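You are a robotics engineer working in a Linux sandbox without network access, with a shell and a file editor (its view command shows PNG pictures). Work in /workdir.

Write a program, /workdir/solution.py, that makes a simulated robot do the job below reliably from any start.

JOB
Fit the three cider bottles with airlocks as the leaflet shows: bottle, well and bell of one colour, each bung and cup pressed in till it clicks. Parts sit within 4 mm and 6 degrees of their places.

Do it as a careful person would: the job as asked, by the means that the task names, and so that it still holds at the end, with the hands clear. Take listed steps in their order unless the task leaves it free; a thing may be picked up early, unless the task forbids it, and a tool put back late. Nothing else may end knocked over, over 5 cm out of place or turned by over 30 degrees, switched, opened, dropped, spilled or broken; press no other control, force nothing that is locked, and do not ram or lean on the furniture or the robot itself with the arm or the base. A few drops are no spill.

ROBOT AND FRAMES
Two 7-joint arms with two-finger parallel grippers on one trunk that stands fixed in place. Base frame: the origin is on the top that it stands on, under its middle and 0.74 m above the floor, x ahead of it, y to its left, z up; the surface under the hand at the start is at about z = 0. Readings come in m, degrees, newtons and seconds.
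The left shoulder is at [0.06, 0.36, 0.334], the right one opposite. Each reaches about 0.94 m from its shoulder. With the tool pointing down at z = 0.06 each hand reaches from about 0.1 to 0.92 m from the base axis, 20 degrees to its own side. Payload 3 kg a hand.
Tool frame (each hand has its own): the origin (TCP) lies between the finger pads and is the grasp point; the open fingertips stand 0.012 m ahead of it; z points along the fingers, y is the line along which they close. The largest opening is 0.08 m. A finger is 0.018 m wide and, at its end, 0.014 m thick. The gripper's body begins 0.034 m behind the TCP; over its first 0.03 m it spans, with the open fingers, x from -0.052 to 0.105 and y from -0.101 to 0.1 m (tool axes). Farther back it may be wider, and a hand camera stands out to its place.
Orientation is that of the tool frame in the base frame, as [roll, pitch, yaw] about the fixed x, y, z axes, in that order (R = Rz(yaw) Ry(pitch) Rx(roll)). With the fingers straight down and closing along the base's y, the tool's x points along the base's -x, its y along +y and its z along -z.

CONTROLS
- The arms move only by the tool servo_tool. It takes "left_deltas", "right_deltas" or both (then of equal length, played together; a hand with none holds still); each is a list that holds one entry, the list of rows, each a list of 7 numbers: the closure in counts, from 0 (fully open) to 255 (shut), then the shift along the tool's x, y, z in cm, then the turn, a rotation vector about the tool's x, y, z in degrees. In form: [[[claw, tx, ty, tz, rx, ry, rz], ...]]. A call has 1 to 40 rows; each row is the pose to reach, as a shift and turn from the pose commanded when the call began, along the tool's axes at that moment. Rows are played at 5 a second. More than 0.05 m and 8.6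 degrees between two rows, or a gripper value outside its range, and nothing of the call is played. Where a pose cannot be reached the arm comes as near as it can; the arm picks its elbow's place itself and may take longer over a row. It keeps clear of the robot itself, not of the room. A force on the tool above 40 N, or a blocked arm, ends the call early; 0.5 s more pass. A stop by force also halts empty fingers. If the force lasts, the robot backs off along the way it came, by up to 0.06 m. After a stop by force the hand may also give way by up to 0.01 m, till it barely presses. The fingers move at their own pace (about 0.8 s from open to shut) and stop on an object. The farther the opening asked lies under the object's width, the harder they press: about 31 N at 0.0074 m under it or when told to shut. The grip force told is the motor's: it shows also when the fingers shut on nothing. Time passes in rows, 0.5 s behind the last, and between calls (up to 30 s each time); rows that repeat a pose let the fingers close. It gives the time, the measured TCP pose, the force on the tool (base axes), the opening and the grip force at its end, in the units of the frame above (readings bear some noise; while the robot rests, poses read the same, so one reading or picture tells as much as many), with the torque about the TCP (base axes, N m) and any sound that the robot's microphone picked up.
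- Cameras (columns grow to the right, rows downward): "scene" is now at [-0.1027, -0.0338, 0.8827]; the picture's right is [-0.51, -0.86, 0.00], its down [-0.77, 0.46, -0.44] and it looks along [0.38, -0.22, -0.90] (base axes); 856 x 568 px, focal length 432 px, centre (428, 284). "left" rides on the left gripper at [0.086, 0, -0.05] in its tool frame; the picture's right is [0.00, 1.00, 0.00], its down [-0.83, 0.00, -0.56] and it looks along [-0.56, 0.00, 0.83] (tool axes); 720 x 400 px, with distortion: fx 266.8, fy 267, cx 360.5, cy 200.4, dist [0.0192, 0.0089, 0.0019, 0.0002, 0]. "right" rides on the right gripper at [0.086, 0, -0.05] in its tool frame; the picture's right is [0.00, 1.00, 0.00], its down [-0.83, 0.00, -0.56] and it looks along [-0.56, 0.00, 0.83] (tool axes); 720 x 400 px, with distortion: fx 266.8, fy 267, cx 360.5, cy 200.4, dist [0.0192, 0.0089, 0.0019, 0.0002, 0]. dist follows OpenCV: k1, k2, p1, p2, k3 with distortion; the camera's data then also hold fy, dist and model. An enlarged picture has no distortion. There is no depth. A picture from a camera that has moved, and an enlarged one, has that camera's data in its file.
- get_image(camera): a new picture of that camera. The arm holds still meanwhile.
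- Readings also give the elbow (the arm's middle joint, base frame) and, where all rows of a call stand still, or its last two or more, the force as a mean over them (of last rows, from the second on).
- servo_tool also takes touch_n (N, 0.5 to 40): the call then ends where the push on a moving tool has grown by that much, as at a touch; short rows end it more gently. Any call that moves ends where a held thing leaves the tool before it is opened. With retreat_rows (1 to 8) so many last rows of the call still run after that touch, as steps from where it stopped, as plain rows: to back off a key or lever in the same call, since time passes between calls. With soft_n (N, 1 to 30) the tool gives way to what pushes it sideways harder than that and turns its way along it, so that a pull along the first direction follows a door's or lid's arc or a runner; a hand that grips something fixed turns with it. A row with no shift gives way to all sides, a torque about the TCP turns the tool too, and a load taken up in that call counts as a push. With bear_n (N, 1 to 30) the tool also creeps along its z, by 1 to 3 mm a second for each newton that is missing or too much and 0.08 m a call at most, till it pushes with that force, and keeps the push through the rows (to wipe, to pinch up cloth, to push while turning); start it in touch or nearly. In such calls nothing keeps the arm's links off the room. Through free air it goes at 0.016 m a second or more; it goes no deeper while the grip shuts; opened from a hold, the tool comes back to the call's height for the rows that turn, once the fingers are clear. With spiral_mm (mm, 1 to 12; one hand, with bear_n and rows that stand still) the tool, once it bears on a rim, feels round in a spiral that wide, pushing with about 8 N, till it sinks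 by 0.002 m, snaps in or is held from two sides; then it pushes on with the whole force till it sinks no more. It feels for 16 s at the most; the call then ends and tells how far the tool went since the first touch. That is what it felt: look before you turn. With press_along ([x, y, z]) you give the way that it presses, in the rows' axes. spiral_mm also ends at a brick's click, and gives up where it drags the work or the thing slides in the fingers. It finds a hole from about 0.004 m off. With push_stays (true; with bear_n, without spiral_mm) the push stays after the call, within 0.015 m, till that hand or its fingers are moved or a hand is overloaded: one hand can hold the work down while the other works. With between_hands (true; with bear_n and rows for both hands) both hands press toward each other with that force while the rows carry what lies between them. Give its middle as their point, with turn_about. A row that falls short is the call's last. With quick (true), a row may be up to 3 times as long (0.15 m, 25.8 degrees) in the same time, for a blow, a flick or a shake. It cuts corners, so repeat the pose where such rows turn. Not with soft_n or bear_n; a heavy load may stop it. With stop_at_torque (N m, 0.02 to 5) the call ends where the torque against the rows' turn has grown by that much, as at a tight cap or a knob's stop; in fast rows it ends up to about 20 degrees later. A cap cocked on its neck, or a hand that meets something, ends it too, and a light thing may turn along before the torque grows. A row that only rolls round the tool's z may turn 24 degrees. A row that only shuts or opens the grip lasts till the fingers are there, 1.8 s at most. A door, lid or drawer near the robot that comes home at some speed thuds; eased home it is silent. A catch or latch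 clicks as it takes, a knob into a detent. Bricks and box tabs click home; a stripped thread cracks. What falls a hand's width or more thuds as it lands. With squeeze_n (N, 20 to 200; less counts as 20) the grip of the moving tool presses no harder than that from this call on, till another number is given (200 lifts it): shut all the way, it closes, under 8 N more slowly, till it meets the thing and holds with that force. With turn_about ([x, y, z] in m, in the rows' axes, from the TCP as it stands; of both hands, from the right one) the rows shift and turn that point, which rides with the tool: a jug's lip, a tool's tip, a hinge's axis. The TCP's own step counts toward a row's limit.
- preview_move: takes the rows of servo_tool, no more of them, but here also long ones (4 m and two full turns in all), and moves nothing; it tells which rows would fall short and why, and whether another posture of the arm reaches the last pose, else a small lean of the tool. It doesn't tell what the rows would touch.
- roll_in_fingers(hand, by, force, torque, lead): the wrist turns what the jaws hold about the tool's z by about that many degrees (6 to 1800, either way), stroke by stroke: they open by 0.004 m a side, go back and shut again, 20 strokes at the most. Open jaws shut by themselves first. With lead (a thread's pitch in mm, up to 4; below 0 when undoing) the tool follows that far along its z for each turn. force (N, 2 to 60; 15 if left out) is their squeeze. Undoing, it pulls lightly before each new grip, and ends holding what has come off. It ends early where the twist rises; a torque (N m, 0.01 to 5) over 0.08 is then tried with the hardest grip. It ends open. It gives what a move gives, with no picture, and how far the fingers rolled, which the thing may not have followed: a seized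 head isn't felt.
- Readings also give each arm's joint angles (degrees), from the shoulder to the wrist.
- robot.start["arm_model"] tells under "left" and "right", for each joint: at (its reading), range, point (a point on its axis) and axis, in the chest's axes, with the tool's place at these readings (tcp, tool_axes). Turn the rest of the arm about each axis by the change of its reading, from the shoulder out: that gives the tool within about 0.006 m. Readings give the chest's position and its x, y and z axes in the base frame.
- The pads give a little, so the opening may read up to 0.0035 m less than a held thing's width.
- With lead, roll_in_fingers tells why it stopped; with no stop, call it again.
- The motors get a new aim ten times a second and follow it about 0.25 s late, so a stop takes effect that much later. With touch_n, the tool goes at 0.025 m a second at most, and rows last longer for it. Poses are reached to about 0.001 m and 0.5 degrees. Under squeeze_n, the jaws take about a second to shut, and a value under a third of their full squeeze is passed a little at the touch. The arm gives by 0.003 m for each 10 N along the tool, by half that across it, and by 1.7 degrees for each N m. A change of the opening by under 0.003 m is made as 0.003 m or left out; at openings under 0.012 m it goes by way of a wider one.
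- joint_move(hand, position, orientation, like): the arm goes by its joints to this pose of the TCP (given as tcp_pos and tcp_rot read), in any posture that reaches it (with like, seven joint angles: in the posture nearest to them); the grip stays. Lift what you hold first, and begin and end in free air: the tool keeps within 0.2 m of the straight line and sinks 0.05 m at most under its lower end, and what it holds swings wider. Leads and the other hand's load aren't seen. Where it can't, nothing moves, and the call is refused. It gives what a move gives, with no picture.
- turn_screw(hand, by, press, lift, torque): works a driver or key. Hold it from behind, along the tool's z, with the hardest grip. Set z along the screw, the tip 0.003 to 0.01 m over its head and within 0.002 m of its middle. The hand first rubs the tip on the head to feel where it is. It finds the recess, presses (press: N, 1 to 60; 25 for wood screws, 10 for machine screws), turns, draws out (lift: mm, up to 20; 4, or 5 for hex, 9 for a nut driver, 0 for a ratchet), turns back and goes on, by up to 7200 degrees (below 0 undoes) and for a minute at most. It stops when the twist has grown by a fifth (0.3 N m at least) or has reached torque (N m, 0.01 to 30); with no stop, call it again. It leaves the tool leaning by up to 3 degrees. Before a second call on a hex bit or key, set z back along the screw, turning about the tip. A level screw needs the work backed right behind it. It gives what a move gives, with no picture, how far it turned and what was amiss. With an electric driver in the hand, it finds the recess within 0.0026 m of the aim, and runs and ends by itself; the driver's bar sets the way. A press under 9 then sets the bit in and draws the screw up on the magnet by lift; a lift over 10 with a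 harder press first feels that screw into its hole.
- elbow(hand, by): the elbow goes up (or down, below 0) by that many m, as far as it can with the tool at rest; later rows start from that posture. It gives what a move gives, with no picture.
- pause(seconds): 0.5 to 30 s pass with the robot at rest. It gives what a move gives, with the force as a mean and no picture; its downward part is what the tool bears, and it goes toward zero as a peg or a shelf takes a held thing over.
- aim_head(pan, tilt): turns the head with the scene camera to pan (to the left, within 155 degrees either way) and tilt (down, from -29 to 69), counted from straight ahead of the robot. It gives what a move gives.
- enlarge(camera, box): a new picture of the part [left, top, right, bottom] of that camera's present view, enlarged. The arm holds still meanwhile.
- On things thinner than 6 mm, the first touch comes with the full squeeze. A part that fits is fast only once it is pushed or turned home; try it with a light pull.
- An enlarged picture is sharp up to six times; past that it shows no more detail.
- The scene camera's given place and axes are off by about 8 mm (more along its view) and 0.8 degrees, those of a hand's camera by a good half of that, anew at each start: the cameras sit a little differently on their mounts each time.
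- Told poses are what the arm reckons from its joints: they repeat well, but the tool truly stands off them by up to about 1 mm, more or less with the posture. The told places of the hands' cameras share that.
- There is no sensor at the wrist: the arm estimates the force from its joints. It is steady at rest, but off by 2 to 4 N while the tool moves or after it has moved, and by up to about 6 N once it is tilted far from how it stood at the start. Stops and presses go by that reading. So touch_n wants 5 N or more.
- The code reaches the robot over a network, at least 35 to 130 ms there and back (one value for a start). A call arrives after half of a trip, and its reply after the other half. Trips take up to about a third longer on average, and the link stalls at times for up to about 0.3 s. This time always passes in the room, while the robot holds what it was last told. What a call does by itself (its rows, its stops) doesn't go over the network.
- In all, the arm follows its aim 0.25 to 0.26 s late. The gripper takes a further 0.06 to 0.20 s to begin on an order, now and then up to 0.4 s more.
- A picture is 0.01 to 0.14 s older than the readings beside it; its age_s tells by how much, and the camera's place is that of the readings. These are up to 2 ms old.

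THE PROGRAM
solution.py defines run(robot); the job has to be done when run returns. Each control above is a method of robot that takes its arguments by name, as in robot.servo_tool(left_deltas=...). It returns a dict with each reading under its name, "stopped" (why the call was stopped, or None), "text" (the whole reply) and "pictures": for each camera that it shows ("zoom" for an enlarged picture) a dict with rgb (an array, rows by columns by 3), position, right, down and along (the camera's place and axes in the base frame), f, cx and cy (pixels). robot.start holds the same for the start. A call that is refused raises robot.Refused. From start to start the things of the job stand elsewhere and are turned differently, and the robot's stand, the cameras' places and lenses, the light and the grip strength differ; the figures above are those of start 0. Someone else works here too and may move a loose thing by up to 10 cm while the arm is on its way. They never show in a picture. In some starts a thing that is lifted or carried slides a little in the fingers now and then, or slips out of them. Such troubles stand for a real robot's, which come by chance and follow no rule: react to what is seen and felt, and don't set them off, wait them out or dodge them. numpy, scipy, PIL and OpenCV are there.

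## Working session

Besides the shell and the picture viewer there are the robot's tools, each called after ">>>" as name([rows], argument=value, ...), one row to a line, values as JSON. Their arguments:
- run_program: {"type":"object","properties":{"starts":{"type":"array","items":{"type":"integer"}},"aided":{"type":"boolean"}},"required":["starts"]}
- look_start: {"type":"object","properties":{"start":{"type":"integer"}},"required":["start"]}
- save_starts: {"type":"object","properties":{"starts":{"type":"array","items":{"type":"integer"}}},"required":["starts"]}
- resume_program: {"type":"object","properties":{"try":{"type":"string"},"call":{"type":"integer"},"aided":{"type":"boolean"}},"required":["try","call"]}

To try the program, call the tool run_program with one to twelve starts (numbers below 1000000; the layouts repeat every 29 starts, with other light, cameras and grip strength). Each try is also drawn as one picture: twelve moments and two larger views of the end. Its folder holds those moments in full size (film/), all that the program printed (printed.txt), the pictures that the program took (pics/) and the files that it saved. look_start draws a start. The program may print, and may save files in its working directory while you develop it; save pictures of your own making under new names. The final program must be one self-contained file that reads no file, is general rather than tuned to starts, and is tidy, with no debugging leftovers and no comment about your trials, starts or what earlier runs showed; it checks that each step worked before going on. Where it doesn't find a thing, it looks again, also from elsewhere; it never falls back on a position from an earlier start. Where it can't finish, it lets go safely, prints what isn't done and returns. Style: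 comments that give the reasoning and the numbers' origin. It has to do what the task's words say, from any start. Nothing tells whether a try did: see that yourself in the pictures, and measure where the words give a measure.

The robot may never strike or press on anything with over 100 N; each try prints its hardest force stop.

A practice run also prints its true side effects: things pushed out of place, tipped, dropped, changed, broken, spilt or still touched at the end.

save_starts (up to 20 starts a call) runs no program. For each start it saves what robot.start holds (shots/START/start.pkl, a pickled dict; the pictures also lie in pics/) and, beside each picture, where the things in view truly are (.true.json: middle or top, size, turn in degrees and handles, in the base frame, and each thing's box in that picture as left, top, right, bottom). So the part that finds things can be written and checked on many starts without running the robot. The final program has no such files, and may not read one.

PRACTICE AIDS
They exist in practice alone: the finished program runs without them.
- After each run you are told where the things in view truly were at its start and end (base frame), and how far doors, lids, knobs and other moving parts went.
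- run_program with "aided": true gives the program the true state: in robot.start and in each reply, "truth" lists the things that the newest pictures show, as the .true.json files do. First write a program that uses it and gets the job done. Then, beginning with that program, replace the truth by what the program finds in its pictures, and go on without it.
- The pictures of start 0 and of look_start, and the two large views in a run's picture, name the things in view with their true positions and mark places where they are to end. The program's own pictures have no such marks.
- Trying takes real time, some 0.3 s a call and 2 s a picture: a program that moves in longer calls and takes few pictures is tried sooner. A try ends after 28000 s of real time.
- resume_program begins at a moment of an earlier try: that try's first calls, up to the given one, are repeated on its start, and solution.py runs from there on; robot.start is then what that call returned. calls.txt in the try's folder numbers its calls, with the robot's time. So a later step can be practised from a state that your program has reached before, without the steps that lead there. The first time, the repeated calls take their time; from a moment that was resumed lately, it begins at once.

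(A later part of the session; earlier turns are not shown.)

```bash
cd /workdir && cat src/f_robot.py src/dev_main.py src/dev_rec.py
```

```text
# ---------------------------------------------------------------- one arm
class Trouble(Exception):
    """A step did not go as planned; near is where a part that it lost was last."""

    def __init__(self, text, near=None):
        super().__init__(text)
        self.near = near


# The hand camera in tool axes (right, down, along; place), its picture's size and focal length.
CAMERA = pose(np.array([[0, 1, 0], unit([-0.83, 0, -0.56]), unit([-0.56, 0, 0.83])]).T, [0.086, 0, -0.05])
WIDTH, HEIGHT, FOCAL = 720, 400, 267


def euler(R):
    """Roll, pitch and yaw in degrees, in a form that holds with the pitch at 90 degrees too."""
    yaw = math.atan2(R[1, 0], R[0, 0])
    R = turn(UP, -math.degrees(yaw)) @ R
    return [math.degrees(a) for a in (math.atan2(-R[1, 2], R[1, 1]), math.atan2(-R[2, 0], R[0, 0]), yaw)]


class Arm:
    def __init__(self, robot, side, readings):
        self.robot, self.side, self.readings = robot, side, readings
        self.claw = 0
        self.hold = None  # how the fingers took their part
        self.load = None  # that part, with its pose in tool axes as last measured
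        self.clicks = 0  # heard so far
        self.mount = np.eye(4)  # how the camera truly stands off its told pose
        self.grey = np.ones(3, np.float32)  # the tint that grey has in its pictures

    def read(self, name):
        return np.array(self.readings[f"{self.side}_{name}"], float)

    @property
    def T(self):
        return pose(Rotation.from_euler("xyz", self.read("tcp_rot"), degrees=True).as_matrix(), self.read("tcp_pos"))

    @property
    def q(self):
        return self.read("joint angles")

    @property
    def opening(self):
        return float(self.read("gripper_width"))

    @property
    def force(self):
        return self.read("contact_force")

    @property
    def carried(self):
        """The held part, with its pose in the base frame."""
        return self.load.moved(self.T @ self.load.T)

    @property
    def hand(self):
        return hand_balls(self.opening, self.load)

    def call(self, control, **arguments):
        reply = getattr(self.robot, control)(**arguments)
        self.readings.update(reply)
        self.clicks += bool(re.search("^heard.*(snap|click)", reply["text"], re.MULTILINE))
        if self.load and self.opening < 0.006:
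            part, self.load = self.carried, None
            raise Trouble(f"the {part} has slipped from the fingers", part.centre)
        return reply

    def rows(self, T, step):
        """servo_tool's rows for a straight line to the pose T; 7 degrees a row is within its limit."""
        D = np.linalg.inv(self.T) @ T
        shift, twist = D[:3, 3], Rotation.from_matrix(D[:3, :3]).as_rotvec(degrees=True)
        count = min(40, 1 + int(max(np.linalg.norm(shift) / step, np.linalg.norm(twist) / 7)))
        rows = [[self.claw] + (np.r_[shift * 100, twist] * (i + 1) / count).tolist() for i in range(count)]
        return {f"{self.side}_deltas": [rows]}

    def glide(self, T, step=0.025, **options):
        return self.call("servo_tool", **self.rows(T, step), **options)

    def rise(self, height, step=0.015, **options):
        return self.glide(shifted(self.T, height * UP), step, **options)

    def press(self, force, floor):
        """Pushes straight down, step by step, till a click is heard, the push has grown to that force or the
        TCP is at the height floor; then takes the push off. The arm gives by 0.15 mm a newton or more, so a
        step of that size cannot overshoot."""
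        top, rest, clicks, sent = self.T[2, 3], self.force[2], self.clicks, 0.0
        while self.clicks == clicks and self.force[2] - rest < force and self.T[2, 3] > floor and sent < 0.03:
            step = np.clip((force + 1 - self.force[2] + rest) * 0.00015, 0.001, 0.003)
            sent += step
            if self.rise(-step)["stopped"]:
                return
        self.rise(sent - (top - self.T[2, 3]))

    def creep(self, T, touch=None):
        """A straight move among things: it must be in reach, and must not meet anything."""
        if "every row is in reach" not in self.robot.preview_move(**self.rows(T, 0.02))["text"]:
            raise Trouble(f"the {self.side} arm cannot move straight on")
        reply = self.glide(T, 0.005, touch_n=touch) if touch else self.glide(T, 0.015)
        if np.linalg.norm(self.T[:3, 3] - T[:3, 3]) > 0.003:
            raise Trouble(f"the {self.side} hand was held up: {reply['stopped']}")

    def stay(self, **options):
        return self.call("servo_tool", **{f"{self.side}_deltas": [[[self.claw] + [0] * 6] * 2]}, **options)

    def grip(self, opening):
        self.claw = int(round(255 * (1 - min(opening, FULL_OPEN) / FULL_OPEN)))
        return self.call("servo_tool", **{f"{self.side}_deltas": [[[self.claw] + [0] * 6]]})

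    def swing(self, goal):
        """Moves the joints in a straight line to the goal. joint_move keeps to the posture asked only
        over short ways, hence the steps of at most 18 degrees and 0.12 m."""
        start, done, stride = self.q, 0.0, 1.0
        way = frames(self.side, np.linspace(start, goal, 12))[:, 6, :3, 3]
        length = max(travel(start, goal) / 18, np.linalg.norm(np.diff(way, axis=0), axis=1).sum() / 0.12, 0.01)
        while done < 1:
            ahead = done + (1 - done) / math.ceil((1 - done) * length / stride)
            q = start + ahead * (goal - start)
            T = frames(self.side, q)[6]
            try:
                reply = self.call("joint_move", hand=self.side, position=T[:3, 3].tolist(),
                                  orientation=euler(T[:3, :3]), like=q.tolist())
            except self.robot.Refused as refusal:
                stride /= 2
                if stride < 0.2:
                    raise Trouble(f"the {self.side} arm refuses a move: {refusal}")
                continue
            elbows = frames(self.side, [q, self.q])[:, 3, :3, 3]
            if reply["stopped"] or np.linalg.norm(elbows[0] - elbows[1]) > 0.08:
                raise Trouble(f"the {self.side} arm did not arrive as planned")
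            done = ahead + 1e-9

    def picture(self, box):
        """The part of the hand camera's view in the box; enlarged pictures are free of distortion."""
        reply = self.robot.enlarge(camera=self.side, box=[float(v) for v in box])
        return reply["pictures"]["zoom"]

    def box_round(self, point, radius):
        """The box, of the picture's own shape, that holds a sphere."""
        x, y, z = apply(np.linalg.inv(self.T @ CAMERA), point)
        z = max(z, 0.03)
        half = np.clip(FOCAL * radius * math.hypot(y, z) / z ** 2, HEIGHT / 12, HEIGHT / 2)
        half = np.array([half * WIDTH / HEIGHT, half])
        middle = np.clip([WIDTH / 2 + FOCAL * x / z, HEIGHT / 2 + FOCAL * y / z], half, [WIDTH, HEIGHT] - half)
        return np.r_[middle - half, middle + half]


def looking(eye, target, rolls):
    """Tool poses that show the target from the eye, in the middle of the part of the picture that the
    fingers leave free (10 degrees above its centre). At roll 0 the picture's down is away from the robot."""
    along = unit(np.subtract(target, eye))
    right = unit(np.cross([1.0, 0, 0], along))
    R = np.stack([right, np.cross(along, right), along], 1)
    return np.array([pose(R @ turn(UP, roll) @ turn([1, 0, 0], -10), eye) for roll in rolls]) @ np.linalg.inv(CAMERA)




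def _truth(rec, part):
    word = {"bottle": "bottle", "bung": "bung", "cup": "cup", "bell": "bell"}[part.kind]
    ts = [t for t in (getattr(rec, 'seen', None) or []) if word in t['name'] and (not part.colour or part.colour in t['name'])]
    if not ts:
        return ''
    t = min(ts, key=lambda t: np.linalg.norm(np.array(t.get('middle', t.get('centre'))) - part.centre))
    c = np.array(t.get('middle', t.get('centre')))
    return f"err {np.round((part.centre - c) * 1000, 1)} tilt {angle_between(part.axis, UP):.1f}/{t.get('tilt')}"


def _wrap(name, after=None):
    f = getattr(Job, name)
    def g(self, *a, **k):
        t0 = time.process_time()
        r = f(self, *a, **k)
        if after:
            print(f'[{self.robot.n}] t={self.arms["left"].readings["t"]:.0f}', name, after(self, r, *a), flush=True)
        return r
    setattr(Job, name, g)


def _slant(T): return round(math.degrees(math.atan2(T[0, 2], -T[2, 2])))
def _height(T): return round(1000 * apply(np.linalg.inv(T), PAD * UP)[2], 1)
_wrap('survey', lambda s, r: [(str(p), np.round(p.centre, 3).tolist(), round(angle_between(p.axis, UP))) for p in s.table.loose])
_wrap('relocate', lambda s, r, p, v, *a: f'{r} {_truth(s.robot, r)} sup {fit(r, v, (0.0007,), (1e-5,) * 6)[1]:.2f}')
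_wrap('held', lambda s, r, arm, v: f'sup {r[0]:.2f}/{r[1]:.2f} slant {_slant(arm.load.T)} h {_height(arm.load.T)} w {arm.opening:.4f} {_truth(s.robot, arm.load.moved(arm.T @ arm.load.T))}')
_wrap('proud', lambda s, r, kind, colour, v: f'{kind} {colour} {None if r is None else round(r * 1000, 1)} sup {s.table.measure(kind, colour, v)[1]:.2f} {_truth(s.robot, s.table.seated[kind, colour])}')
_wrap('enter', lambda s, r, arm, T: f'{r} short {np.round((arm.T[:3, 3] - T[:3, 3]) * 1000, 1)} F {arm.force}')
_wrap('press_home', lambda s, r, *a: r)
_wrap('line_up', lambda s, r, arm, c: (lambda b: b and f'base {_truth(s.robot, b)}')(s.table.seat(arm.load.kind, c)[1]))
_press = Arm.press
def _pr(self, force, floor):
    n = self.robot.n; _press(self, force, floor)
    print(f'[{self.robot.n}] press {force} steps {self.robot.n - n} above floor {(self.T[2, 3] - floor) * 1000:.1f} F {self.force}')
Arm.press = _pr
_transfer = Job.transfer
def _tr(self, move, colour=None):
    print(f'[{self.robot.n}] MOVE {move.part} at {np.round(move.part.centre, 3)} tilt {angle_between(move.part.axis, UP):.0f} -> {colour or np.round(move.place.T[:3, 3], 3)} {move.side} cost {move.cost:.1f} slant {_slant(move.pick.hold.T)} h {_height(move.pick.hold.T)} cpu {time.process_time():.0f}', flush=True)
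    return _transfer(self, move, colour)
Job.transfer = _tr


def run(robot):
    Job(Recorder(robot)).run()
import pickle, time
np.set_printoptions(precision=4, suppress=True, linewidth=170)
class Recorder:
    def __init__(s, robot):
        s.r = robot; s.Refused = robot.Refused; s.start = robot.start; s.f = open('log.pkl', 'wb'); s.n = 0; s.seen = None
        s.dump(('start', {}, robot.start))
    def dump(s, e):
        name, k, r = e
        if isinstance(r, dict):
            r = dict(r); r['pictures'] = {c: {a: b for a, b in p.items() if a != 'rgb'} for c, p in r.get('pictures', {}).items()}
        pickle.dump((name, k, r), s.f); s.f.flush()
    def __getattr__(s, name):
        def f(**k):
            s.n += 1
            try: r = getattr(s.r, name)(**k)
            except s.Refused as e:
                s.dump((name, k, str(e))); print(f'[{s.n}] REFUSED', name, e); raise
            s.dump((name, k, r)); s.last = r
            if r.get('truth'): s.seen = r['truth']
            ex = [l for l in r['text'].split('\n') if l and not l.startswith(('left_', 'right_', 'chest', 'head', 't:', 'left joints', 'right joints'))]
            if ex and name not in ('enlarge', 'get_image') and ex != ['every row is in reach']: print(f'[{s.n}]', name, [e.replace('the force on the tool changed by as much as was asked', 'TOUCH').split('; the commanded')[0] for e in ex])
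            return r
        return f
```

```bash
cd /workdir && sed -n 1,270p src/g_job.py
```

```text
# ---------------------------------------------------------------- the job
# Where things may stand while they are not yet seen: bottles anywhere, the leaflet at the far side.
SOLIDS["unseen"] = [at(Prism([(0, 0), (800, 0), (800, 270), (500, 270), (420, 170), (0, 170)], 2400))]
UNSEEN = Thing("unseen", np.eye(4))
WHOLE = (0, 0, WIDTH, HEIGHT)
TOUCH = 8  # N: clear of the 2 to 6 N by which the arm's estimate is off
PRESS = 30  # N: more than the 25 N that a push fit may need, less than the 40 N at which the robot stops
PUSH_FITS = ("bung", "cup")
AWKWARD = 7.0  # a move that costs more than this is made in two, by way of a free spot, if that can be done
# How a part may have shifted in the fingers: along the tool's x and z (m), and about its y (degrees).
SLIPS = ([(0.006 * math.cos(a), 0.006 * math.sin(a), 0) for a in np.arange(8) * math.pi / 4]
         + [(0.012, 0, 0), (-0.012, 0, 0), (0, 0.012, 0)] + [(0, 0, a) for a in (-40, -25, -12, 12, 25, 40)])


class Job:
    def __init__(self, robot):
        readings = dict(robot.start)
        self.robot, self.table = robot, None
        self.arms = {side: Arm(robot, side, readings) for side in SIDES}
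        self.active = self.arms["left"]
        self.failed = {side: [] for side in SIDES}  # tool poses that have gone wrong
        self.passed = []  # places of parts near the rack that may stay there while the bottles go in

    # ------------------------------------------------------------ moving about
    def other(self, arm):
        return self.arms[SIDES[1 - SIDES.index(arm.side)]]

    def scope(self, arm):
        other, table = self.other(arm), self.table
        things = table.fixed + table.parts if table else FEET
        if not table or any(kind == "bottle" for kind, _ in table.missing()) and not arm.load:
            things = things + [UNSEEN]
        return Scope(arm.side, things, Balls(body_balls(other.side, other.q, other.hand)), self.failed[arm.side])

    def scopes(self, table):
        """For planning: each arm's scope with the other one parked."""
        return [Scope(side, table.fixed + table.parts, Balls(body_balls(other, PARKED, hand_balls(FULL_OPEN))),
                      self.failed[side], 0.3 * (side != self.active.side)) for side, other in (SIDES, SIDES[::-1])]

    def go(self, arm, *goals):
        """Takes the arm round the obstacles to the first of the postures to which there is a way, with a
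        bottle kept upright. Returns that posture's number."""
        upright = arm.load.axis if arm.load and arm.load.kind == "bottle" else None
        for number, goal in enumerate(goals):
            route = self.scope(arm).route(arm.q, goal, arm.hand, upright)
            if route:
                for posture in route:
                    arm.swing(posture)
                return number
        raise Trouble(f"no way is found for the {arm.side} arm")

    def park(self, arm):
        if travel(arm.q, PARKED) > 15:
            self.go(arm, PARKED)

    def use(self, arm):
        """Parks the other arm, so that this one has the table to itself."""
        self.park(self.other(arm))
        self.active = arm

    # ------------------------------------------------------------ looking
    def look(self, arm, box=WHOLE, depth=np.inf):
        """A view with the robot's own body blanked out, as far as that lies within depth of the camera."""
        body = np.concatenate([POST.balls] + [body_balls(a.side, a.q, hand_balls(a.opening))
                                              for a in self.arms.values()])
        near = np.linalg.norm(body[:, :3] - (arm.T @ CAMERA)[:3, 3], axis=1) - body[:, 3] < depth
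        return View(arm.picture(box), arm, body[near])

    def look_at(self, arm, point, radius):
        return self.look(arm, arm.box_round(point, radius), np.linalg.norm(point - (arm.T @ CAMERA)[:3, 3]) + radius)

    def aim_camera(self, arm, eye, target, roll=0, spread=30):
        """Brings the arm's camera to the eye, turned within spread of the roll. Tells whether it could."""
        self.use(arm)
        rolls, scope = roll + np.arange(-spread, spread + 1, 15), self.scope(arm)
        T = looking(eye, target, rolls)
        index, cost, (q,) = scope.reach(T)
        cost = cost + abs(rolls[index] - roll) / spread + travel(q, arm.q) / 150
        cost = cost + shortfall(scope.hand_gap(T, arm.hand)[index], 0.02, 0.04)
        if np.isfinite(cost).any():
            self.go(arm, *q[np.argsort(cost)[:min(3, np.isfinite(cost).sum())]])
        return np.isfinite(cost).any()

    def overlook(self, target, eye):
        """Views of the stretch of table round the target, by whichever arm can bring its camera to the eye."""
        for arm in sorted(self.arms.values(), key=lambda a: abs(BASE[a.side][1] - eye[1]) - 0.3 * (a is self.active)):
            if self.aim_camera(arm, eye, target, spread=90):
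                return [self.look(arm), self.look_at(arm, target, 0.12)]
        return []

    def survey(self):
        """Finds the rack, sets both cameras by it, and finds everything else."""
        left, right = self.arms.values()
        found = None
        for y in (0.05, 0.3, -0.2):
            if not found and self.aim_camera(left, [0.3, y, 0.58], [0.28, y, 0]):
                views = [self.look(left)]
                left.grey = right.grey = grey_of(views[0])
                found = find_wells(views[0], [0.3, y], (0.25, 0.6))
        if not found:
            raise Trouble("the rack is not to be seen")
        rack, colours = found
        middle = rack.centre
        # From 0.58 m up, two stands for each arm cover the table. Two more, turned a quarter either way above
        # the rack, tell a camera's shift on its mount from its turn.
        for arm, way in ((left, 1), (right, -1)):
            first = len(views)
            for x, y in ((0.24, middle[1] + 0.38 * way), (0.36, middle[1] + 0.13 * way)):
                if self.aim_camera(arm, [x, y, 0.58], [0.28, y, 0]):
                    views += [self.look(arm, box) for box in (WHOLE, (180, 0, 540, 200), (180, 100, 540, 300))]
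                    arm.grey = grey_of(views[first])
            for roll in (-75, 75):
                if self.aim_camera(arm, middle + turn(UP, -roll) @ [0.06, 0, 0.34], middle, roll, 45):
                    views.append(self.look_at(arm, middle, 0.17))
        rack = calibrate(rack, views)
        self.table = Table(rack, colours, *(self.spot_flat(find, rack, views) for find in (find_leaflet, find_board)))
        self.table.search(views, [0.3, middle[1]], (0.32, 0.64))

    def spot_flat(self, find, rack, views):
        """The leaflet or the board. While it is not found, views from other stands are added."""
        for stand in (None, (0.2, 0.0), (0.4, -0.3), (0.4, 0.3)):
            if stand:
                x, y = stand[0], rack.centre[1] + stand[1]
                views += self.overlook(np.array([0.37, y, 0]), np.array([x, y, 0.6]))
            thing, support = find([view for view in views if view.wide], rack)
            if support > 0.42:
                return fit(thing, views, (0.0012, 0.0007), STANDING)[0]
        raise Trouble("the leaflet or the board is not to be seen")

    def hunt(self, near, twist):
        """Looks for missing parts until they are found: near the given place first, then along the foot of the
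        leaflet, which hides pale cups from the survey, then over the whole table. Each place is seen from
        two sides, which the twist (degrees) turns from one hunt to the next."""
        table = self.table
        places = [] if near is None else [near * [1, 1, 0]]
        places += [apply(table.leaflet.T, [-0.12, y, 0]) for y in (0.1, -0.1)]
        places += [np.array([x, table.rack.centre[1] + y, 0]) for y in (-0.2, -0.5, 0.1, 0.4) for x in (0.4, 0.17)]
        for place in places:
            views = []
            for offset in ([0.05, 0.07, 0.42], [0.02, -0.07, 0.46]):
                if table.missing():
                    views += self.overlook(place, place + turn(UP, twist) @ offset)
                    table.search(views, place, (0.2, 0.3))

    def relocate(self, part, views, afresh=False):
        """Finds the part anew in close views, and puts what lies right beside it in its true place. It is
        enough that its lines are still where they were; afresh, other ways to lie are weighed even so."""
        table = self.table
        table.loose.remove(part)
        found, support = refine(part, views, table.fixed)
        if afresh or support < TRACKED[part.kind]:
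            other, score = identify(part.kind, part.colour, views, part.centre, table.hiders(), found)
            if score > SURE[part.kind] and not any(clash(other, p) for p in table.parts):
                found = other
            elif support < TRACKED[part.kind]:
                raise Trouble(f"the {part} is no longer where it was", part.centre)
        for things, play in ((table.loose, 4), (table.fixed, 0.5)):
            for k, thing in enumerate(things):
                if thing.kind not in ("rack", "foot") and thing.distance(found.centre[None])[0] < 0.06:
                    seen, support = fit(thing, views, (0.0015, 0.0007), (0.002, 0.002, 0.0002, 0.1, 0.1, play), [found])
                    things[k] = seen if support > 0.4 else thing
        table.loose.append(found)
        return found

    def held(self, arm, view):
        """Measures how the part sits in the fingers, which squash it to their opening. It is taken to be
        about as it was grasped, unless the view bears out a slip clearly better."""
        to_base = arm.T @ np.diag([1, min((arm.opening + 0.001) / arm.hold.width, 1), 1, 1])
        fits = []
        for x, z, degrees in [(0, 0, 0)] + SLIPS:
            guess = arm.load.moved(to_base @ nudged(arm.hold.T, np.array([x, 0, z, 0, math.radians(degrees), 0]), PAD * UP))
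            fits.append(fit(guess, [view], (0.002, 0.001, 0.0005), (0.0012, 0.0004, 0.0012, 0.7, 3, 0.7),
                            axes=arm.T[:3, :3]))
        best = max(fits, key=lambda found: found[1])
        slipped = best[1] > max(fits[0][1] + 0.08, HELD[arm.load.kind])
        T = np.linalg.inv(to_base) @ (best if slipped else fits[0])[0].T
        arm.load = arm.load.moved(in_hand(T[:3, 2], T[:3, 3]))
        if slipped:
            arm.hold = arm.hold._replace(T=arm.load.T)
        return fits[0][1], best[1]

    def look_in_hand(self, arm, beyond=0.0):
        """Measures the held part in a view that reaches that far beyond its foot, and returns the view."""
        part = arm.carried
        view = self.look_at(arm, part.centre - part.axis * beyond / 2, (part.size[2] + beyond) / 2 + 0.015)
        self.held(arm, view)
        return view

    # ------------------------------------------------------------ picking up
    def pick(self, arm, part, stance):
        """Closes in on the part, looking at it from three distances, since it may be moved meanwhile."""
        self.use(arm)
        arm.grip(stance.opening)
        self.go(arm, stance.back)
        T, views, entry = stance.T, [], arm.T
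        try:
            for back, radius in ((BACK, 0.08), (0.035, 0.05), (0.0, 0.045)):
                if views:
                    arm.creep(shifted(T, -back * T[:3, 2]), TOUCH if back == 0 else None)
                views = views[-1:] + [self.look_at(arm, part.centre, radius + part.size[2] / 4)]
                before, part = part, self.relocate(part, views[-1:], afresh=len(views) == 1)
                if len(views) > 1 and np.linalg.norm(part.centre - before.centre) < 0.006:
                    part = self.relocate(part, views)
                T, opening = self.reaim(arm, part, stance.hold, T, 0.004 if back == 0 else 0.02)
                if back and abs(opening - arm.opening) > 0.004:
                    arm.grip(opening)
            if np.linalg.norm(T[:3, 3] - arm.T[:3, 3]) > 0.0015:
                arm.creep(T, TOUCH)
            arm.grip(0)
            # Rubber gives by a quarter of its width, and the pads by 3.5 mm.
            if not 0.7 * stance.hold.width - 0.0035 < arm.opening < stance.hold.width + 0.004:
                arm.grip(opening)
                raise Trouble(f"the fingers did not close on the {part} as they should")
        except Trouble:
            arm.glide(shifted(arm.T, min((entry[:3, 3] - arm.T[:3, 3]) @ T[:3, 2], 0) * T[:3, 2]))
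            raise
        self.table.loose.remove(part)
        # The pads have set its axis midway between them.
        T = np.linalg.inv(arm.T) @ part.T
        arm.hold = stance.hold._replace(T=in_hand(T[:3, 2] * [1, 0, 1], T[:3, 3] * [1, 0, 1]))
        arm.load = part.moved(arm.hold.T)
        return part

    def reaim(self, arm, part, hold, T, allowed):
        """The grasp, and its opening, that is most like the tool pose T now that the part is seen better."""
        poses, cost, opening = picking(self.scope(arm).without(part), hold, part, 2)
        turns = np.degrees(Rotation.from_matrix(T[:3, :3].T @ poses[:, :3, :3]).magnitude())
        k = np.argmin(cost + turns / 6)
        if np.linalg.norm(poses[k, :3, 3] - T[:3, 3]) > allowed or turns[k] > 20 or np.isinf(cost[k]):
            raise Trouble(f"the {part} lies otherwise than planned for")
        return poses[k], opening[k]

    # ------------------------------------------------------------ putting down
    def carry(self, arm, goal):
        """Takes the held part to above the goal, in a stance that suits the way it now sits in the fingers."""
        scope, hold = self.scope(arm), arm.hold._replace(T=arm.load.T)
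        options = stances(scope, hold, *placing(scope, hold, goal), goal.rise)
        options = sorted(options, key=lambda option: option.cost + travel(option.above, arm.q) / 250)[:6]
        return options[self.go(arm, *(option.above for option in options))]

    def let_go(self, arm, opening):
        """Opens, and backs the hand off along its fingers. Returns the part as it was left."""
        part, arm.load = arm.carried, None
        arm.grip(opening)
        arm.glide(shifted(arm.T, -BACK * arm.T[:3, 2]), 0.015)
        return part

    def set_down(self, arm, goal):
        stance = self.carry(arm, goal)
        self.look_in_hand(arm)
        drop = lowest(arm.carried) - lowest(arm.load.moved(stance.T @ stance.hold.T))
        T = shifted(stance.T, (arm.T[2, 3] - drop - stance.T[2, 3]) * UP)
        arm.creep(shifted(T, 0.012 * UP))
        arm.glide(shifted(T, -0.001 * UP), 0.003, touch_n=TOUCH)
        if arm.T[2, 3] - T[2, 3] > 0.006:
            raise Trouble(f"the {arm.load} meets something before it is down")
        part = self.let_go(arm, stance.opening + 0.006)
        self.table.loose.append(part)
        self.relocate(part, [self.look_at(arm, part.centre, 0.08)], afresh=True)

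    def put_away(self, arm, origin):
        """Frees the hand after a mishap: the part goes to a free spot, or back to the pose origin."""
        part = arm.carried
        goals = [rest_goal(part, spot, tilts) for tilts in SET_DOWN[part.kind] for spot in self.table.free_spots(part)]
        for goal in goals + [Goal(spun(origin), LIFT[part.kind], None)]:
            try:
                return self.set_down(arm, goal)
            except Trouble:
                if not arm.load:
                    raise
```

```bash
cd /workdir && sed -n 270,540p src/g_job.py
```

```text
                    raise
        # With no way to anywhere, it is lowered where it is till it rests on something.
        arm.rise(-lowest(arm.carried), 0.005, touch_n=TOUCH)
        raise Trouble(f"the {part} had to be left where it was", self.let_go(arm, arm.hold.width + 0.012).centre)

    # ------------------------------------------------------------ fitting
    def line_up(self, arm, colour):
        """Brings the held part to just above its seat and returns the tool pose that seats it; or None if the
        part has turned so far in the fingers that the hand needs another stance. Part and base are
        measured in one picture, so that most of the camera's error drops out."""
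        table, kind = self.table, arm.load.kind
        for clear in (0.01, 0.006):
            view = self.look_in_hand(arm, 0.05)
            base = table.seat(kind, colour)[1]
            if base:
                seen, support = table.measure(base.kind, colour, [view], arm.carried)
                table.seated[base.kind, colour] = seen if support > 0.3 else base
            if angle_between(arm.carried.axis, UP) > 8:
                return None
            T = aligned(arm.T, arm.load.T, table.seat(kind, colour)[0])
            arm.creep(shifted(T, (DEPTHS[kind] + clear) * UP))
        return T

    def enter(self, arm, T):
        """Lowers the held part toward the tool pose T till it bears. Tells whether it has found its hole:
        a push fit is then at least 6 mm in, and a loose fit within 5 mm of its seat."""
        push_fit = arm.load.kind in PUSH_FITS
        for feel in (False, True):
            if feel:
                arm.stay(bear_n=10, spiral_mm=5, press_along=(arm.T[:3, :3].T @ -UP).tolist())
            arm.glide(shifted(arm.T, (T[2, 3] - 0.003 - arm.T[2, 3]) * UP) if feel else shifted(T, -0.003 * UP),
                      0.003, touch_n=TOUCH)
            if push_fit and arm.T[2, 3] - T[2, 3] > 0.008:
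                arm.press(11, T[2, 3] + 0.007)
            if arm.T[2, 3] - T[2, 3] < (0.009 if push_fit else 0.005):
                return True
        return False

    def seat(self, arm, colour):
        """Fits the held part at the well of that colour, in up to three tries."""
        table, kind, clicks = self.table, arm.load.kind, arm.clicks
        for _ in range(3):
            stance = self.carry(arm, table.goal(kind, colour))
            hover, T = arm.T[2, 3], self.line_up(arm, colour)
            if T is not None and self.enter(arm, T):
                break
            arm.rise(hover - arm.T[2, 3])
        else:
            self.failed[arm.side].append(stance.T)
            raise Trouble(f"the {arm.load} does not find its hole")
        if kind in PUSH_FITS and arm.clicks == clicks:
            arm.press(PRESS, T[2, 3] - 0.005)
        table.seated[kind, colour] = self.let_go(arm, max(stance.opening, arm.hold.width + 0.012))
        self.confirm(arm, kind, colour, kind not in PUSH_FITS or arm.clicks > clicks)

    def proud(self, kind, colour, views):
        """By how much a fitted part stands proud of its seat, or None if the views do not show it there."""
        table = self.table
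        fits = [table.measure(kind, colour, views, proud=h) for h in np.arange(0, DEPTHS[kind] + 0.001, 0.005)]
        part, support = max(fits, key=lambda found: found[1] + 0.08 * (found is fits[0]))
        if support < 0.3:
            return None
        table.seated[kind, colour] = part
        return part.T[2, 3] - table.seat(kind, colour)[0][2, 3]

    def side_views(self, target):
        """Views of the stacks from the robot's side and slantwise from above, where nothing hides them."""
        for azimuth, (radius, height) in itertools.product((0, 35, -35), ((0.17, 0.17), (0.12, 0.25))):
            eye = target + turn(UP, azimuth) @ [-radius, 0, height]
            for arm in (self.active, self.other(self.active)):
                if self.aim_camera(arm, eye, target, spread=180):
                    return [self.look_at(arm, target, radius) for radius in (0.16, 0.08)]
        raise Trouble("the stacks cannot be looked at")

    def confirm(self, arm, kind, colour, clicked):
        """Makes sure by eye that the part sits on its seat, from a second side if the first raises a doubt.
        A push fit that has not clicked is pressed from above. What still is not home counts as loose again."""
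        table = self.table
        part = table.seated[kind, colour]
        proud = self.proud(kind, colour, [self.look_at(arm, part.centre, part.radius + 0.02)])
        if proud is None or proud > 0.003:
            proud = self.proud(kind, colour, self.side_views(part.centre))
        if proud is not None and kind in PUSH_FITS and not clicked:
            clicked = self.press_home(kind, colour)
            proud = self.proud(kind, colour, self.side_views(part.centre))
        if proud is None or proud > (0.004 if clicked else 0.002):
            part = table.seated.pop((kind, colour))
            table.loose += [] if proud is None else [part]
            raise Trouble(f"the {part} does not sit on its seat", part.centre)

    def press_home(self, kind, colour):
        """Presses a part down with the fingertips, 18 mm apart so that they bear on a bung's top as well as
        on a cup's rim. Tells whether it clicked."""
        part, seat = self.table.seated[kind, colour], self.table.seat(kind, colour)[0]
        hold = Hold(pose(turn([0, 1, 0], 180), (part.size[2] + 0.012) * UP), 0.018, 0)
        options = []
        for scope in self.scopes(self.table):
            scope = scope.without(part)
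            options += [(stance.cost + scope.delay, scope.side, stance)
                        for stance in stances(scope, hold, *picking(scope, hold, part), 0.02)]
        if not options:
            return False
        _, side, stance = min(options, key=lambda option: option[0])
        arm = self.arms[side]
        self.use(arm)
        arm.grip(hold.width)
        self.go(arm, stance.back)
        clicks, floor = arm.clicks, stance.T[2, 3] - (part.T[2, 3] - seat[2, 3]) - 0.004
        arm.creep(shifted(stance.T, 0.012 * UP))
        arm.rise(floor - arm.T[2, 3], 0.003, touch_n=TOUCH)
        arm.press(PRESS, floor)
        arm.rise(BACK)
        return arm.clicks > clicks

    def transfer(self, move, colour=None):
        """Picks a part and fits it at the well of that colour or, with no colour, sets it down at its goal."""
        arm = self.arms[move.side]
        try:
            part = self.pick(arm, move.part, move.pick)
        except Trouble:
            self.failed[arm.side].append(move.pick.T)
            raise
        try:
            arm.rise(LIFT[part.kind])
            self.look_in_hand(arm)
            if colour:
                self.seat(arm, colour)
            else:
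                self.set_down(arm, move.goal)
        except Trouble:
            if arm.load:
                self.failed[arm.side].append(move.pick.T)
                arm.rise(0.04)
                self.put_away(arm, part.T)
            raise

    # ------------------------------------------------------------ deciding what to do next
    def direct_move(self, table, part, colours, bound=np.inf):
        """The best move of the part to its seat at one of those wells, and that well's colour."""
        best, grasps = (None, None), Grasps(self.scopes(table), part, HOLDS)
        for colour in [colour for colour in colours if part.colour in (None, colour)]:
            move = grasps.best_move(table.goal(part.kind, colour), bound)
            if move:
                best, bound = (move, colour), move.cost
        return best

    def prospect(self, part, T):
        """What it will cost to seat the part from the pose T when its turn comes."""
        table = self.table.foreseen(part, T)
        colours = [colour for colour in table.vacant(part.kind) if part.colour in (None, colour)]
        move, _ = self.direct_move(table, table.loose[-1], colours[-1:], 2 * AWKWARD)
        return move.cost if move else np.inf

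    def move_aside(self, part):
        """The best move of the part to a free spot, from which it can be seated well; and both costs summed."""
        best, bound, grasps = None, np.inf, Grasps(self.scopes(self.table), part, ALL_HOLDS)
        for spot in self.table.free_spots(part):
            for tilts in SET_DOWN[part.kind]:
                move = grasps.best_move(rest_goal(part, spot, tilts), bound - 1.5)
                if move:
                    cost = move.cost + min(self.prospect(part, move.place.T @ move.place.hold.T), 3 * AWKWARD)
                    if cost < bound:
                        best, bound = move, cost
            if best and bound < best.cost + 3:
                break
        return best, bound

    def make_room(self, part):
        """A move of the neighbour that keeps the hands from the part, or None."""
        table = self.table
        near = sorted((p for p in table.loose if p is not part), key=lambda p: p.distance(part.centre[None])[0])[:4]
        for count in range(len(near) + 1):
            if Grasps(self.scopes(table.without(near[:count])), part, ALL_HOLDS).exist():
                return next((move for move, _ in map(self.move_aside, near[:count][::-1]) if move), None)
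        return None

    def clear_rack(self):
        """A move of a part that lies in a well or would be walled in by the bottles, or None."""
        table = self.table
        room = {part: min(table.room(part, colour) for colour in table.vacant("bottle"))
                for part in table.loose if part.kind != "bottle"}
        for part in sorted(room, key=room.get):
            in_well = room[part] < 0.006
            if in_well or all(np.linalg.norm(part.centre - place) > 0.01 for place in self.passed):
                later = np.inf if in_well else self.prospect(part, part.T)
                move, cost = self.move_aside(part) if later > AWKWARD - 2 else (None, np.inf)
                if move and cost - move.cost < later - 2:
                    return move
                move = later > 2 * AWKWARD and self.make_room(part)
                if move:
                    return move
                if in_well:
                    raise Trouble(f"no way is found to take the {part} out of the rack")
                self.passed.append(part.centre)
        return None

    def next_move(self, kind):
        """The move that seats one more part of that kind, and its well's colour; or a move toward that."""
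        table = self.table
        move = kind == "bottle" and self.clear_rack()
        if move:
            return move, None
        parts, colours = [p for p in table.loose if p.kind == kind], table.vacant(kind)
        if not parts:
            raise Trouble(f"a {kind} is not to be found")
        # A cup is held from the side, and the middle bottle is best reached while its neighbours are bare.
        if kind == "cup" and table.colours[1] in colours:
            colours = [table.colours[1]]
        best = None, None
        for part in parts:
            found = self.direct_move(table, part, colours, best[0].cost if best[0] else np.inf)
            best = found if found[0] else best
        if best[0] and best[0].cost < AWKWARD:
            return best
        move, cost = min(map(self.move_aside, parts), key=lambda found: found[1])
        if best[0] and not cost < best[0].cost + 2:
            return best
        move = move or next(filter(None, map(self.make_room, parts)), None)
        if not move:
            raise Trouble(f"no way is found to take a {kind}")
        return move, None

    def inspect(self):
        """Looks over the finished stacks. A bell is the one part that a knock could have taken off its seat."""
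        table = self.table
        views = self.side_views(table.seat("bell", table.colours[1])[0][:3, 3])[:1]
        for colour in COLOURS:
            proud = self.proud("bell", colour, views)
            if proud is None or proud > 0.003:
                self.confirm(self.active, "bell", colour, True)

    def work(self):
        """Goes through the leaflet's steps. Each mishap is met by looking and planning anew, and the number
        of moves is bounded at several times the twelve that the job takes."""
        near, sought, troubles = None, [], 0
        for _ in range(60):
            try:
                if not self.table:
                    self.survey()
                kind = next((kind for kind in ORDER if self.table.vacant(kind)), None)
                if not kind:
                    return self.inspect()
                missing = self.table.missing()
                if missing != sought or all(part.kind != kind for part in self.table.loose):
                    self.hunt(near, 50 * troubles)
                    sought = self.table.missing()
                self.transfer(*self.next_move(kind))
            except Trouble as trouble:
                print(f"Trying anew: {trouble}.")
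                near, troubles = trouble.near, troubles + 1
                if troubles > 15:
                    break
        return None

    def run(self):
        self.work()
        for arm in (self.active, self.other(self.active)):
            try:
                self.park(arm)
            except Trouble as trouble:
                print(f"Not parked: {trouble}.")
        undone = [f"{kind} at the {colour} well" for kind in ORDER for colour in COLOURS
                  if not self.table or colour in self.table.vacant(kind)]
        print(f"Not done: {', '.join(undone)}." if undone else "All three bottles are fitted with their airlocks.")
```

```bash
cd /workdir && cat src/e_vision.py
```

```text
# ---------------------------------------------------------------- pictures
# Hue and its tolerance in degrees, once the grey table is made neutral. The woods lie between bung and yellow.
HUES = {"green": (112, 28), "yellow": (49, 9), "red": (358, 10), "bung": (10, 9), "board": (23, 9),
        "yellow label": (44, 10), "vivid": (0, 400)}


def ramp(value, low, high):
    return np.clip((value - low) / (high - low), 0, 1)


def lightness(value):
    """A scale on which a step is about as large in shade as in sun, where the picture nears white."""
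    return 0.6 * np.log((value + 0.08) / (1.2 - np.minimum(value, 1.05)))


def sample(image, uv):
    """The image at the places uv (rows, columns, 2); NaN outside it."""
    uv = np.clip(uv, -1e4, 1e4).astype(np.float32)
    return cv2.remap(image, uv, None, cv2.INTER_LINEAR, borderMode=cv2.BORDER_CONSTANT, borderValue=[np.nan] * 4)


class View:
    """A hand camera's picture, with the robot's own body (spheres) blanked out."""

    def __init__(self, picture, arm, body):
        self.arm, self.tool, self.opening, self.f = arm, arm.T, arm.opening, picture["f"]
        self.wide = self.f < 1.1 * FOCAL
        self.middle = np.array([picture["cx"], picture["cy"]]) - 0.5
        self.told = pose(np.stack([picture[k] for k in ("right", "down", "along")], 1), picture["position"])
        self.rgb = cv2.GaussianBlur(picture["rgb"].astype(np.float32) / 255, (0, 0), 0.7)
        self.blank = np.zeros(self.rgb.shape[:2], np.float32)
        angles = np.linspace(0, 2 * np.pi, 16, endpoint=False)[:, None]
        for *centre, radius in body:
            if apply(np.linalg.inv(self.T), centre)[2] > radius + 0.01:
                u, v = across(unit(centre - self.eye))
                rim = self.project(centre + (radius + 0.0015) * (u * np.cos(angles) + v * np.sin(angles)))
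                cv2.fillConvexPoly(self.blank, np.rint(np.clip(rim, -2e4, 2e4)).astype(np.int32), math.nan)
        # Edges are looked for in lightness and in two opposed colours.
        r, g, b = np.moveaxis(np.log(self.rgb + 0.08), -1, 0)
        self.tones = np.stack([lightness(self.rgb.mean(-1)), r - g, (r + g) / 2 - b], -1) + self.blank[..., None]

    @property
    def T(self):
        return self.told @ self.arm.mount

    @property
    def eye(self):
        return self.T[:3, 3]

    def project(self, points, T=None):
        p = apply(np.linalg.inv(self.T if T is None else T), points)
        return self.middle + self.f * p[..., :2] / np.maximum(p[..., 2:], 1e-4)

    def pixel(self, point):
        """The size of a pixel at that point, in m."""
        return max(apply(np.linalg.inv(self.T), point)[2], 0.01) / self.f

    def shows(self, points):
        return np.isfinite(sample(self.blank, self.project(np.reshape(points, (1, -1, 3)))))[0]

    def likeness(self, name, points, hiders=()):
        """How much the picture has the named colour at the points (rows, columns, 3). It is NaN where they
        are unseen or lie within the outline of one of the hiders."""
        uv, blank = self.project(points), self.blank.copy()
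        for thing in hiders:
            corners = apply(thing.T, thing.edges(self.eye, 0.02)[0])
            corners = self.project(corners[(corners - self.eye) @ self.T[:3, 2] > 0.02])
            if len(corners) > 2:
                hull = cv2.convexHull(np.rint(np.clip(corners, -2e4, 2e4)).astype(np.int32))
                cv2.fillConvexPoly(blank, hull, math.nan)
                cv2.polylines(blank, [hull], True, math.nan, 1 + int(min(0.005 / self.pixel(thing.centre), 20)))
        rgb = sample(self.rgb, uv) / self.arm.grey + sample(blank, uv)[..., None]
        if name == "white":
            return lightness(rgb.min(-1))
        hue, saturation, value = np.moveaxis(cv2.cvtColor(np.nan_to_num(rgb), cv2.COLOR_RGB2HSV), -1, 0)
        off = np.abs((hue - HUES[name][0] + 180) % 360 - 180) / HUES[name][1]
        return ramp(off, 1.5, 0.5) * ramp(saturation * value / (value + 0.03), 0.18, 0.36) + 0 * rgb[..., 0]


def grid(centre, half, cell):
    """A level grid of points (rows along y, columns along x) about the centre."""
    x, y = (np.arange(-round(h / cell), round(h / cell) + 1) * cell for h in np.broadcast_to(half, 2))
    return centre + np.stack([*np.meshgrid(x, y), np.zeros((len(y), len(x)))], -1)


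def mean_seen(values):
    """The mean along the first axis of what is not NaN, else 0."""
    seen = np.isfinite(values)
    return np.where(seen, values, 0).sum(0) / np.maximum(seen.sum(0), 1)


def peaks(score, apart, count, least):
    """Indices of the highest places of a map that lie that many cells apart."""
    score, found = score.copy(), []
    while len(found) < count and score.max() > least:
        row, column = np.unravel_index(score.argmax(), score.shape)
        found.append((row, column))
        cv2.circle(score, (int(column), int(row)), int(apart), -9.0, -1)
    return found


def grey_of(view):
    """The camera's colour cast: the median tint of the picture's dull half, which is mostly the table."""
    rgb = sample(view.rgb + view.blank[..., None], view.project(grid([0.3, view.eye[1], 0], (0.25, 0.4), 0.01)))
    rgb = rgb[np.isfinite(rgb).all(-1)]
    saturation = 1 - rgb.min(1) / (rgb.max(1) + 0.01)
    tint = np.median((rgb / (rgb.mean(1, keepdims=True) + 1e-3))[saturation <= np.median(saturation)], 0)
    return tint.astype(np.float32)


def find_wells(view, centre, half):
    """The rack, from three coloured rings in a row, and the colours of its wells along its y; or None."""
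    cell = 0.002
    points = grid([*centre[:2], RACK_TOP + WELL.box[1, 2]], half, cell)
    radius = np.linalg.norm(grid(np.zeros(3), 0.056, cell), axis=-1)
    ring, outside, inside = abs(radius - 0.035) < 0.004, abs(radius - 0.05) < 0.005, radius < 0.024
    kernel = ring / ring.sum() - 0.5 * outside / outside.sum() - 0.5 * inside / inside.sum()
    rings = []
    for colour in COLOURS:
        score = cv2.filter2D(np.nan_to_num(view.likeness(colour, points)), -1, kernel.astype(np.float32))
        rings.append([(score[at], points[at], colour) for at in peaks(score, 0.03 / cell, 5, 0.15)])
    best = None
    for three in itertools.product(*rings):
        for a, b, c in itertools.permutations(three):
            way = unit(c[1] - a[1])
            middle = (a[1] + b[1] + c[1]) / 3
            error = max(np.linalg.norm(middle + k * WELL_PITCH * way - r[1]) for k, r in zip((-1, 0, 1), (a, b, c)))
            score = a[0] + b[0] + c[0] - error / 0.02
            if error < 0.012 and way[1] >= 0 and (best is None or score > best[0]):
                T = pose(np.stack([np.cross(way, UP), way, UP], 1), middle * [1, 1, 0])
                best = score, Thing("rack", T), (a[2], b[2], c[2])
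    return best and best[1:]



# ---------------------------------------------------------------- fitting shapes to pictures
class Contour:
    """The lines of a thing that one view can show, as points and tangents in the thing's axes."""

    def __init__(self, thing, view, others=()):
        self.view = view
        points, tangents = thing.edges(view.eye, max(4 * view.pixel(thing.centre), thing.radius / 14))
        seen = view.shows(apply(thing.T, points))
        for hider in (thing, *others):
            seen[seen] = ~hider.hides(apply(thing.T, points[seen]), view.eye)
        self.points, self.tangents = points[seen], tangents[seen]

    def match(self, T, sigma):
        """Looks for edges square to each line with the thing at T, within about sigma (m). Returns the points,
        the directions in which moving them closes the gap, the gaps (m) and how sure each is (0 to 1)."""
        view, camera = self.view, self.view.T
        points = apply(T, self.points)
        uv = view.project(points)
        along = unit(view.project(apply(T, self.points + 0.0005 * self.tangents)) - uv)
        normal = along @ [[0, 1], [-1, 0]]
        depth = (points - camera[:3, 3]) @ camera[:3, 2]
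        pixel = depth[:, None] / view.f
        step = np.maximum(pixel, sigma / 3)
        places = uv[:, None] + (np.arange(-10, 11) * step / pixel)[..., None] * normal[:, None]
        a, b, c = (sample(view.tones, places + k * (step / pixel * along)[:, None]) for k in (-1, 0, 1))
        profile = (a + b + c) / 3
        strength = np.linalg.norm(np.nan_to_num(profile[:, 2:] - profile[:, :-2]), axis=-1)
        before, here, after = strength[:, :-2], strength[:, 1:-1], strength[:, 2:]
        peak = (here > before) & (here >= after) & (before > 0) & (after > 0)
        gaps = (np.arange(-8, 9) + 0.5 * (after - before) / np.maximum(2 * here - before - after, 1e-6)) * step
        # An edge that crosses the line, rather than running along it, does not count.
        here = np.maximum(here - np.linalg.norm(np.nan_to_num(a - c)[:, 2:-2], axis=-1), 0)
        # The picture's grain makes steps of about 0.03, the outline of a cup on the table about 0.2.
        belief = peak * here ** 2 / (here ** 2 + 0.12 ** 2) * np.exp(-0.5 * (gaps / np.maximum(sigma, pixel)) ** 2)
        total = belief.sum(1)
        gap = (belief * np.where(peak, gaps, 0)).sum(1) / (total + 1e-9)
        direction = np.c_[normal, -(normal * (uv - view.middle)).sum(1) / view.f] @ camera[:3, :3].T
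        return points, direction, gap, total / (total + 0.2)


def nudged(T, change, about):
    """The pose T shifted by change[:3] and turned by the rotation vector change[3:] about a point."""
    R = Rotation.from_rotvec(change[3:]).as_matrix()
    return pose(R, about + change[:3] - R @ about) @ T


def fit(thing, views, sigmas, leeway, others=(), axes=np.eye(3)):
    """Draws the thing's lines onto the edges in the views, narrowing the search through the sigmas. The
    leeway is how far it may well be off, along and about the axes (m, degrees). The others may hide parts of it.
    Returns the thing and the share of its lines that the pictures bear out."""
    axes = np.kron(np.eye(2), axes)
    stiffness = axes / np.r_[leeway[:3], np.radians(leeway[3:])] ** 2 @ axes.T
    moved, support = np.zeros(6), 0.0
    for sigma in sigmas:
        contours = [Contour(thing, view, others) for view in views]
        contours = [c for c in contours if len(c.points) > 8]
        for _ in range(3 if contours else 0):
            H, pull, sure = stiffness, -stiffness @ moved, []
            for contour in contours:
                points, direction, gap, weight = contour.match(thing.T, sigma)
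                J = np.c_[direction, np.cross(points - thing.centre, direction)]
                # Neighbouring points err alike, so a whole contour counts as some twenty readings.
                worth = weight * min(1.0, 20 / len(gap)) / (contour.view.pixel(thing.centre) ** 2 + sigma ** 2 / 4)
                H, pull = H + J.T * worth @ J, pull + J.T * worth @ gap
                sure.append(weight)
            change = np.linalg.solve(H, pull)
            thing, moved = thing.moved(nudged(thing.T, change, thing.centre)), moved + change
            support = np.concatenate(sure).mean()
    return thing, support


STANDING = (0.02, 0.02, 0.0005, 0.1, 0.1, 10)  # the leeway of a thing that stands flat on the table


# The seam between a black pad and its white finger, in tool axes with y counted from the pad's face.
SEAM = np.array(chain((0.0088, 0.0095, -0.004), (0.0088, 0.0095, 0.009), 10)
                + chain((0.0078, 0.0095, -0.005), (-0.0052, 0.0095, -0.005), 10))


def find_tcp(view):
    """Where the TCP lies in the camera's own axes, going by the seams of both fingers in a wide view."""
    light, offset = lightness(view.rgb.mean(-1)), np.zeros(3)
    for step, count in ((0.001, 10), (0.0002, 6)):
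        offsets = offset + step * np.array(list(itertools.product(range(-count, count + 1), repeat=3)))
        contrast = 0
        for finger, way in itertools.product((1, -1), (1, -1)):
            points = (SEAM + [0, view.opening / 2 + way * max(step, 0.0004), 0]) * [1, finger, 1]
            seen = sample(light, view.project(apply(view.tool, offsets[:, None] + points)))
            contrast = contrast + way * np.nan_to_num(seen).sum(1)
        offset = offsets[contrast.argmax()]
    return apply(np.linalg.inv(view.T) @ view.tool, offset)


def calibrate(rack, views):
    """Sets the mounts of the cameras so that all views agree on one rack and show the fingers where they are.
    Returns that rack."""
    sightings = []
    for view in views:
        found = find_wells(view, rack.centre, (0.09, 0.2))
        if found:
            seen, support = fit(found[0], [view], (0.003, 0.0015, 0.0007), (0.01, 0.01, 0.01, 1, 1, 3))
            contour = Contour(seen, view)
            points, direction, gap, weight = contour.match(seen.T, 0.0007)
            # Each edge found is a plane through the eye, which stays put in the camera's own axes.
            scale = np.sqrt(weight * 40 / len(gap)) / view.pixel(seen.centre)
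            if support > 0.35:
                sightings.append((view, contour.points, direction @ view.T[:3, :3], gap, scale))
    marks = [(view, find_tcp(view)) for view in views if view.wide]
    arms = list(dict.fromkeys(view.arm for view in views))
    # The task's figures: a mount is off by about 5 mm and half a degree, a told pose by up to 1 mm.
    mount_spread, pose_spread = np.repeat([0.003, 0.006], 3), np.repeat([0.0004, 0.001], 3)

    def unpack(x):
        x = x.reshape(-1, 6)
        mounts = {arm: nudged(np.eye(4), row * mount_spread, np.zeros(3)) for arm, row in zip(arms, x[1:])}
        return nudged(rack.T, x[0] * [0.03, 0.03, 0.003, 0.0005, 0.0005, 0.1], rack.centre), mounts, x[1 + len(arms):]

    def errors(x):
        T, mounts, slips = unpack(x)
        out = [x] + [(apply(np.linalg.inv(view.told @ mounts[view.arm]), view.tool[:3, 3]) - tcp) / 0.0003
                     for view, tcp in marks]
        for (view, points, direction, gap, scale), slip in zip(sightings, slips):
            camera = view.told @ mounts[view.arm] @ nudged(np.eye(4), slip * pose_spread, np.zeros(3))
            out.append(((apply(np.linalg.inv(camera) @ T, points) * direction).sum(1) - gap) * scale)
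        return np.concatenate(out)

    T, mounts, _ = unpack(least_squares(errors, np.zeros(6 * (1 + len(arms) + len(sightings)))).x)
    for arm, mount in mounts.items():
        arm.mount = mount
    return rack.moved(shifted(T, -T[2, 3] * UP))
```

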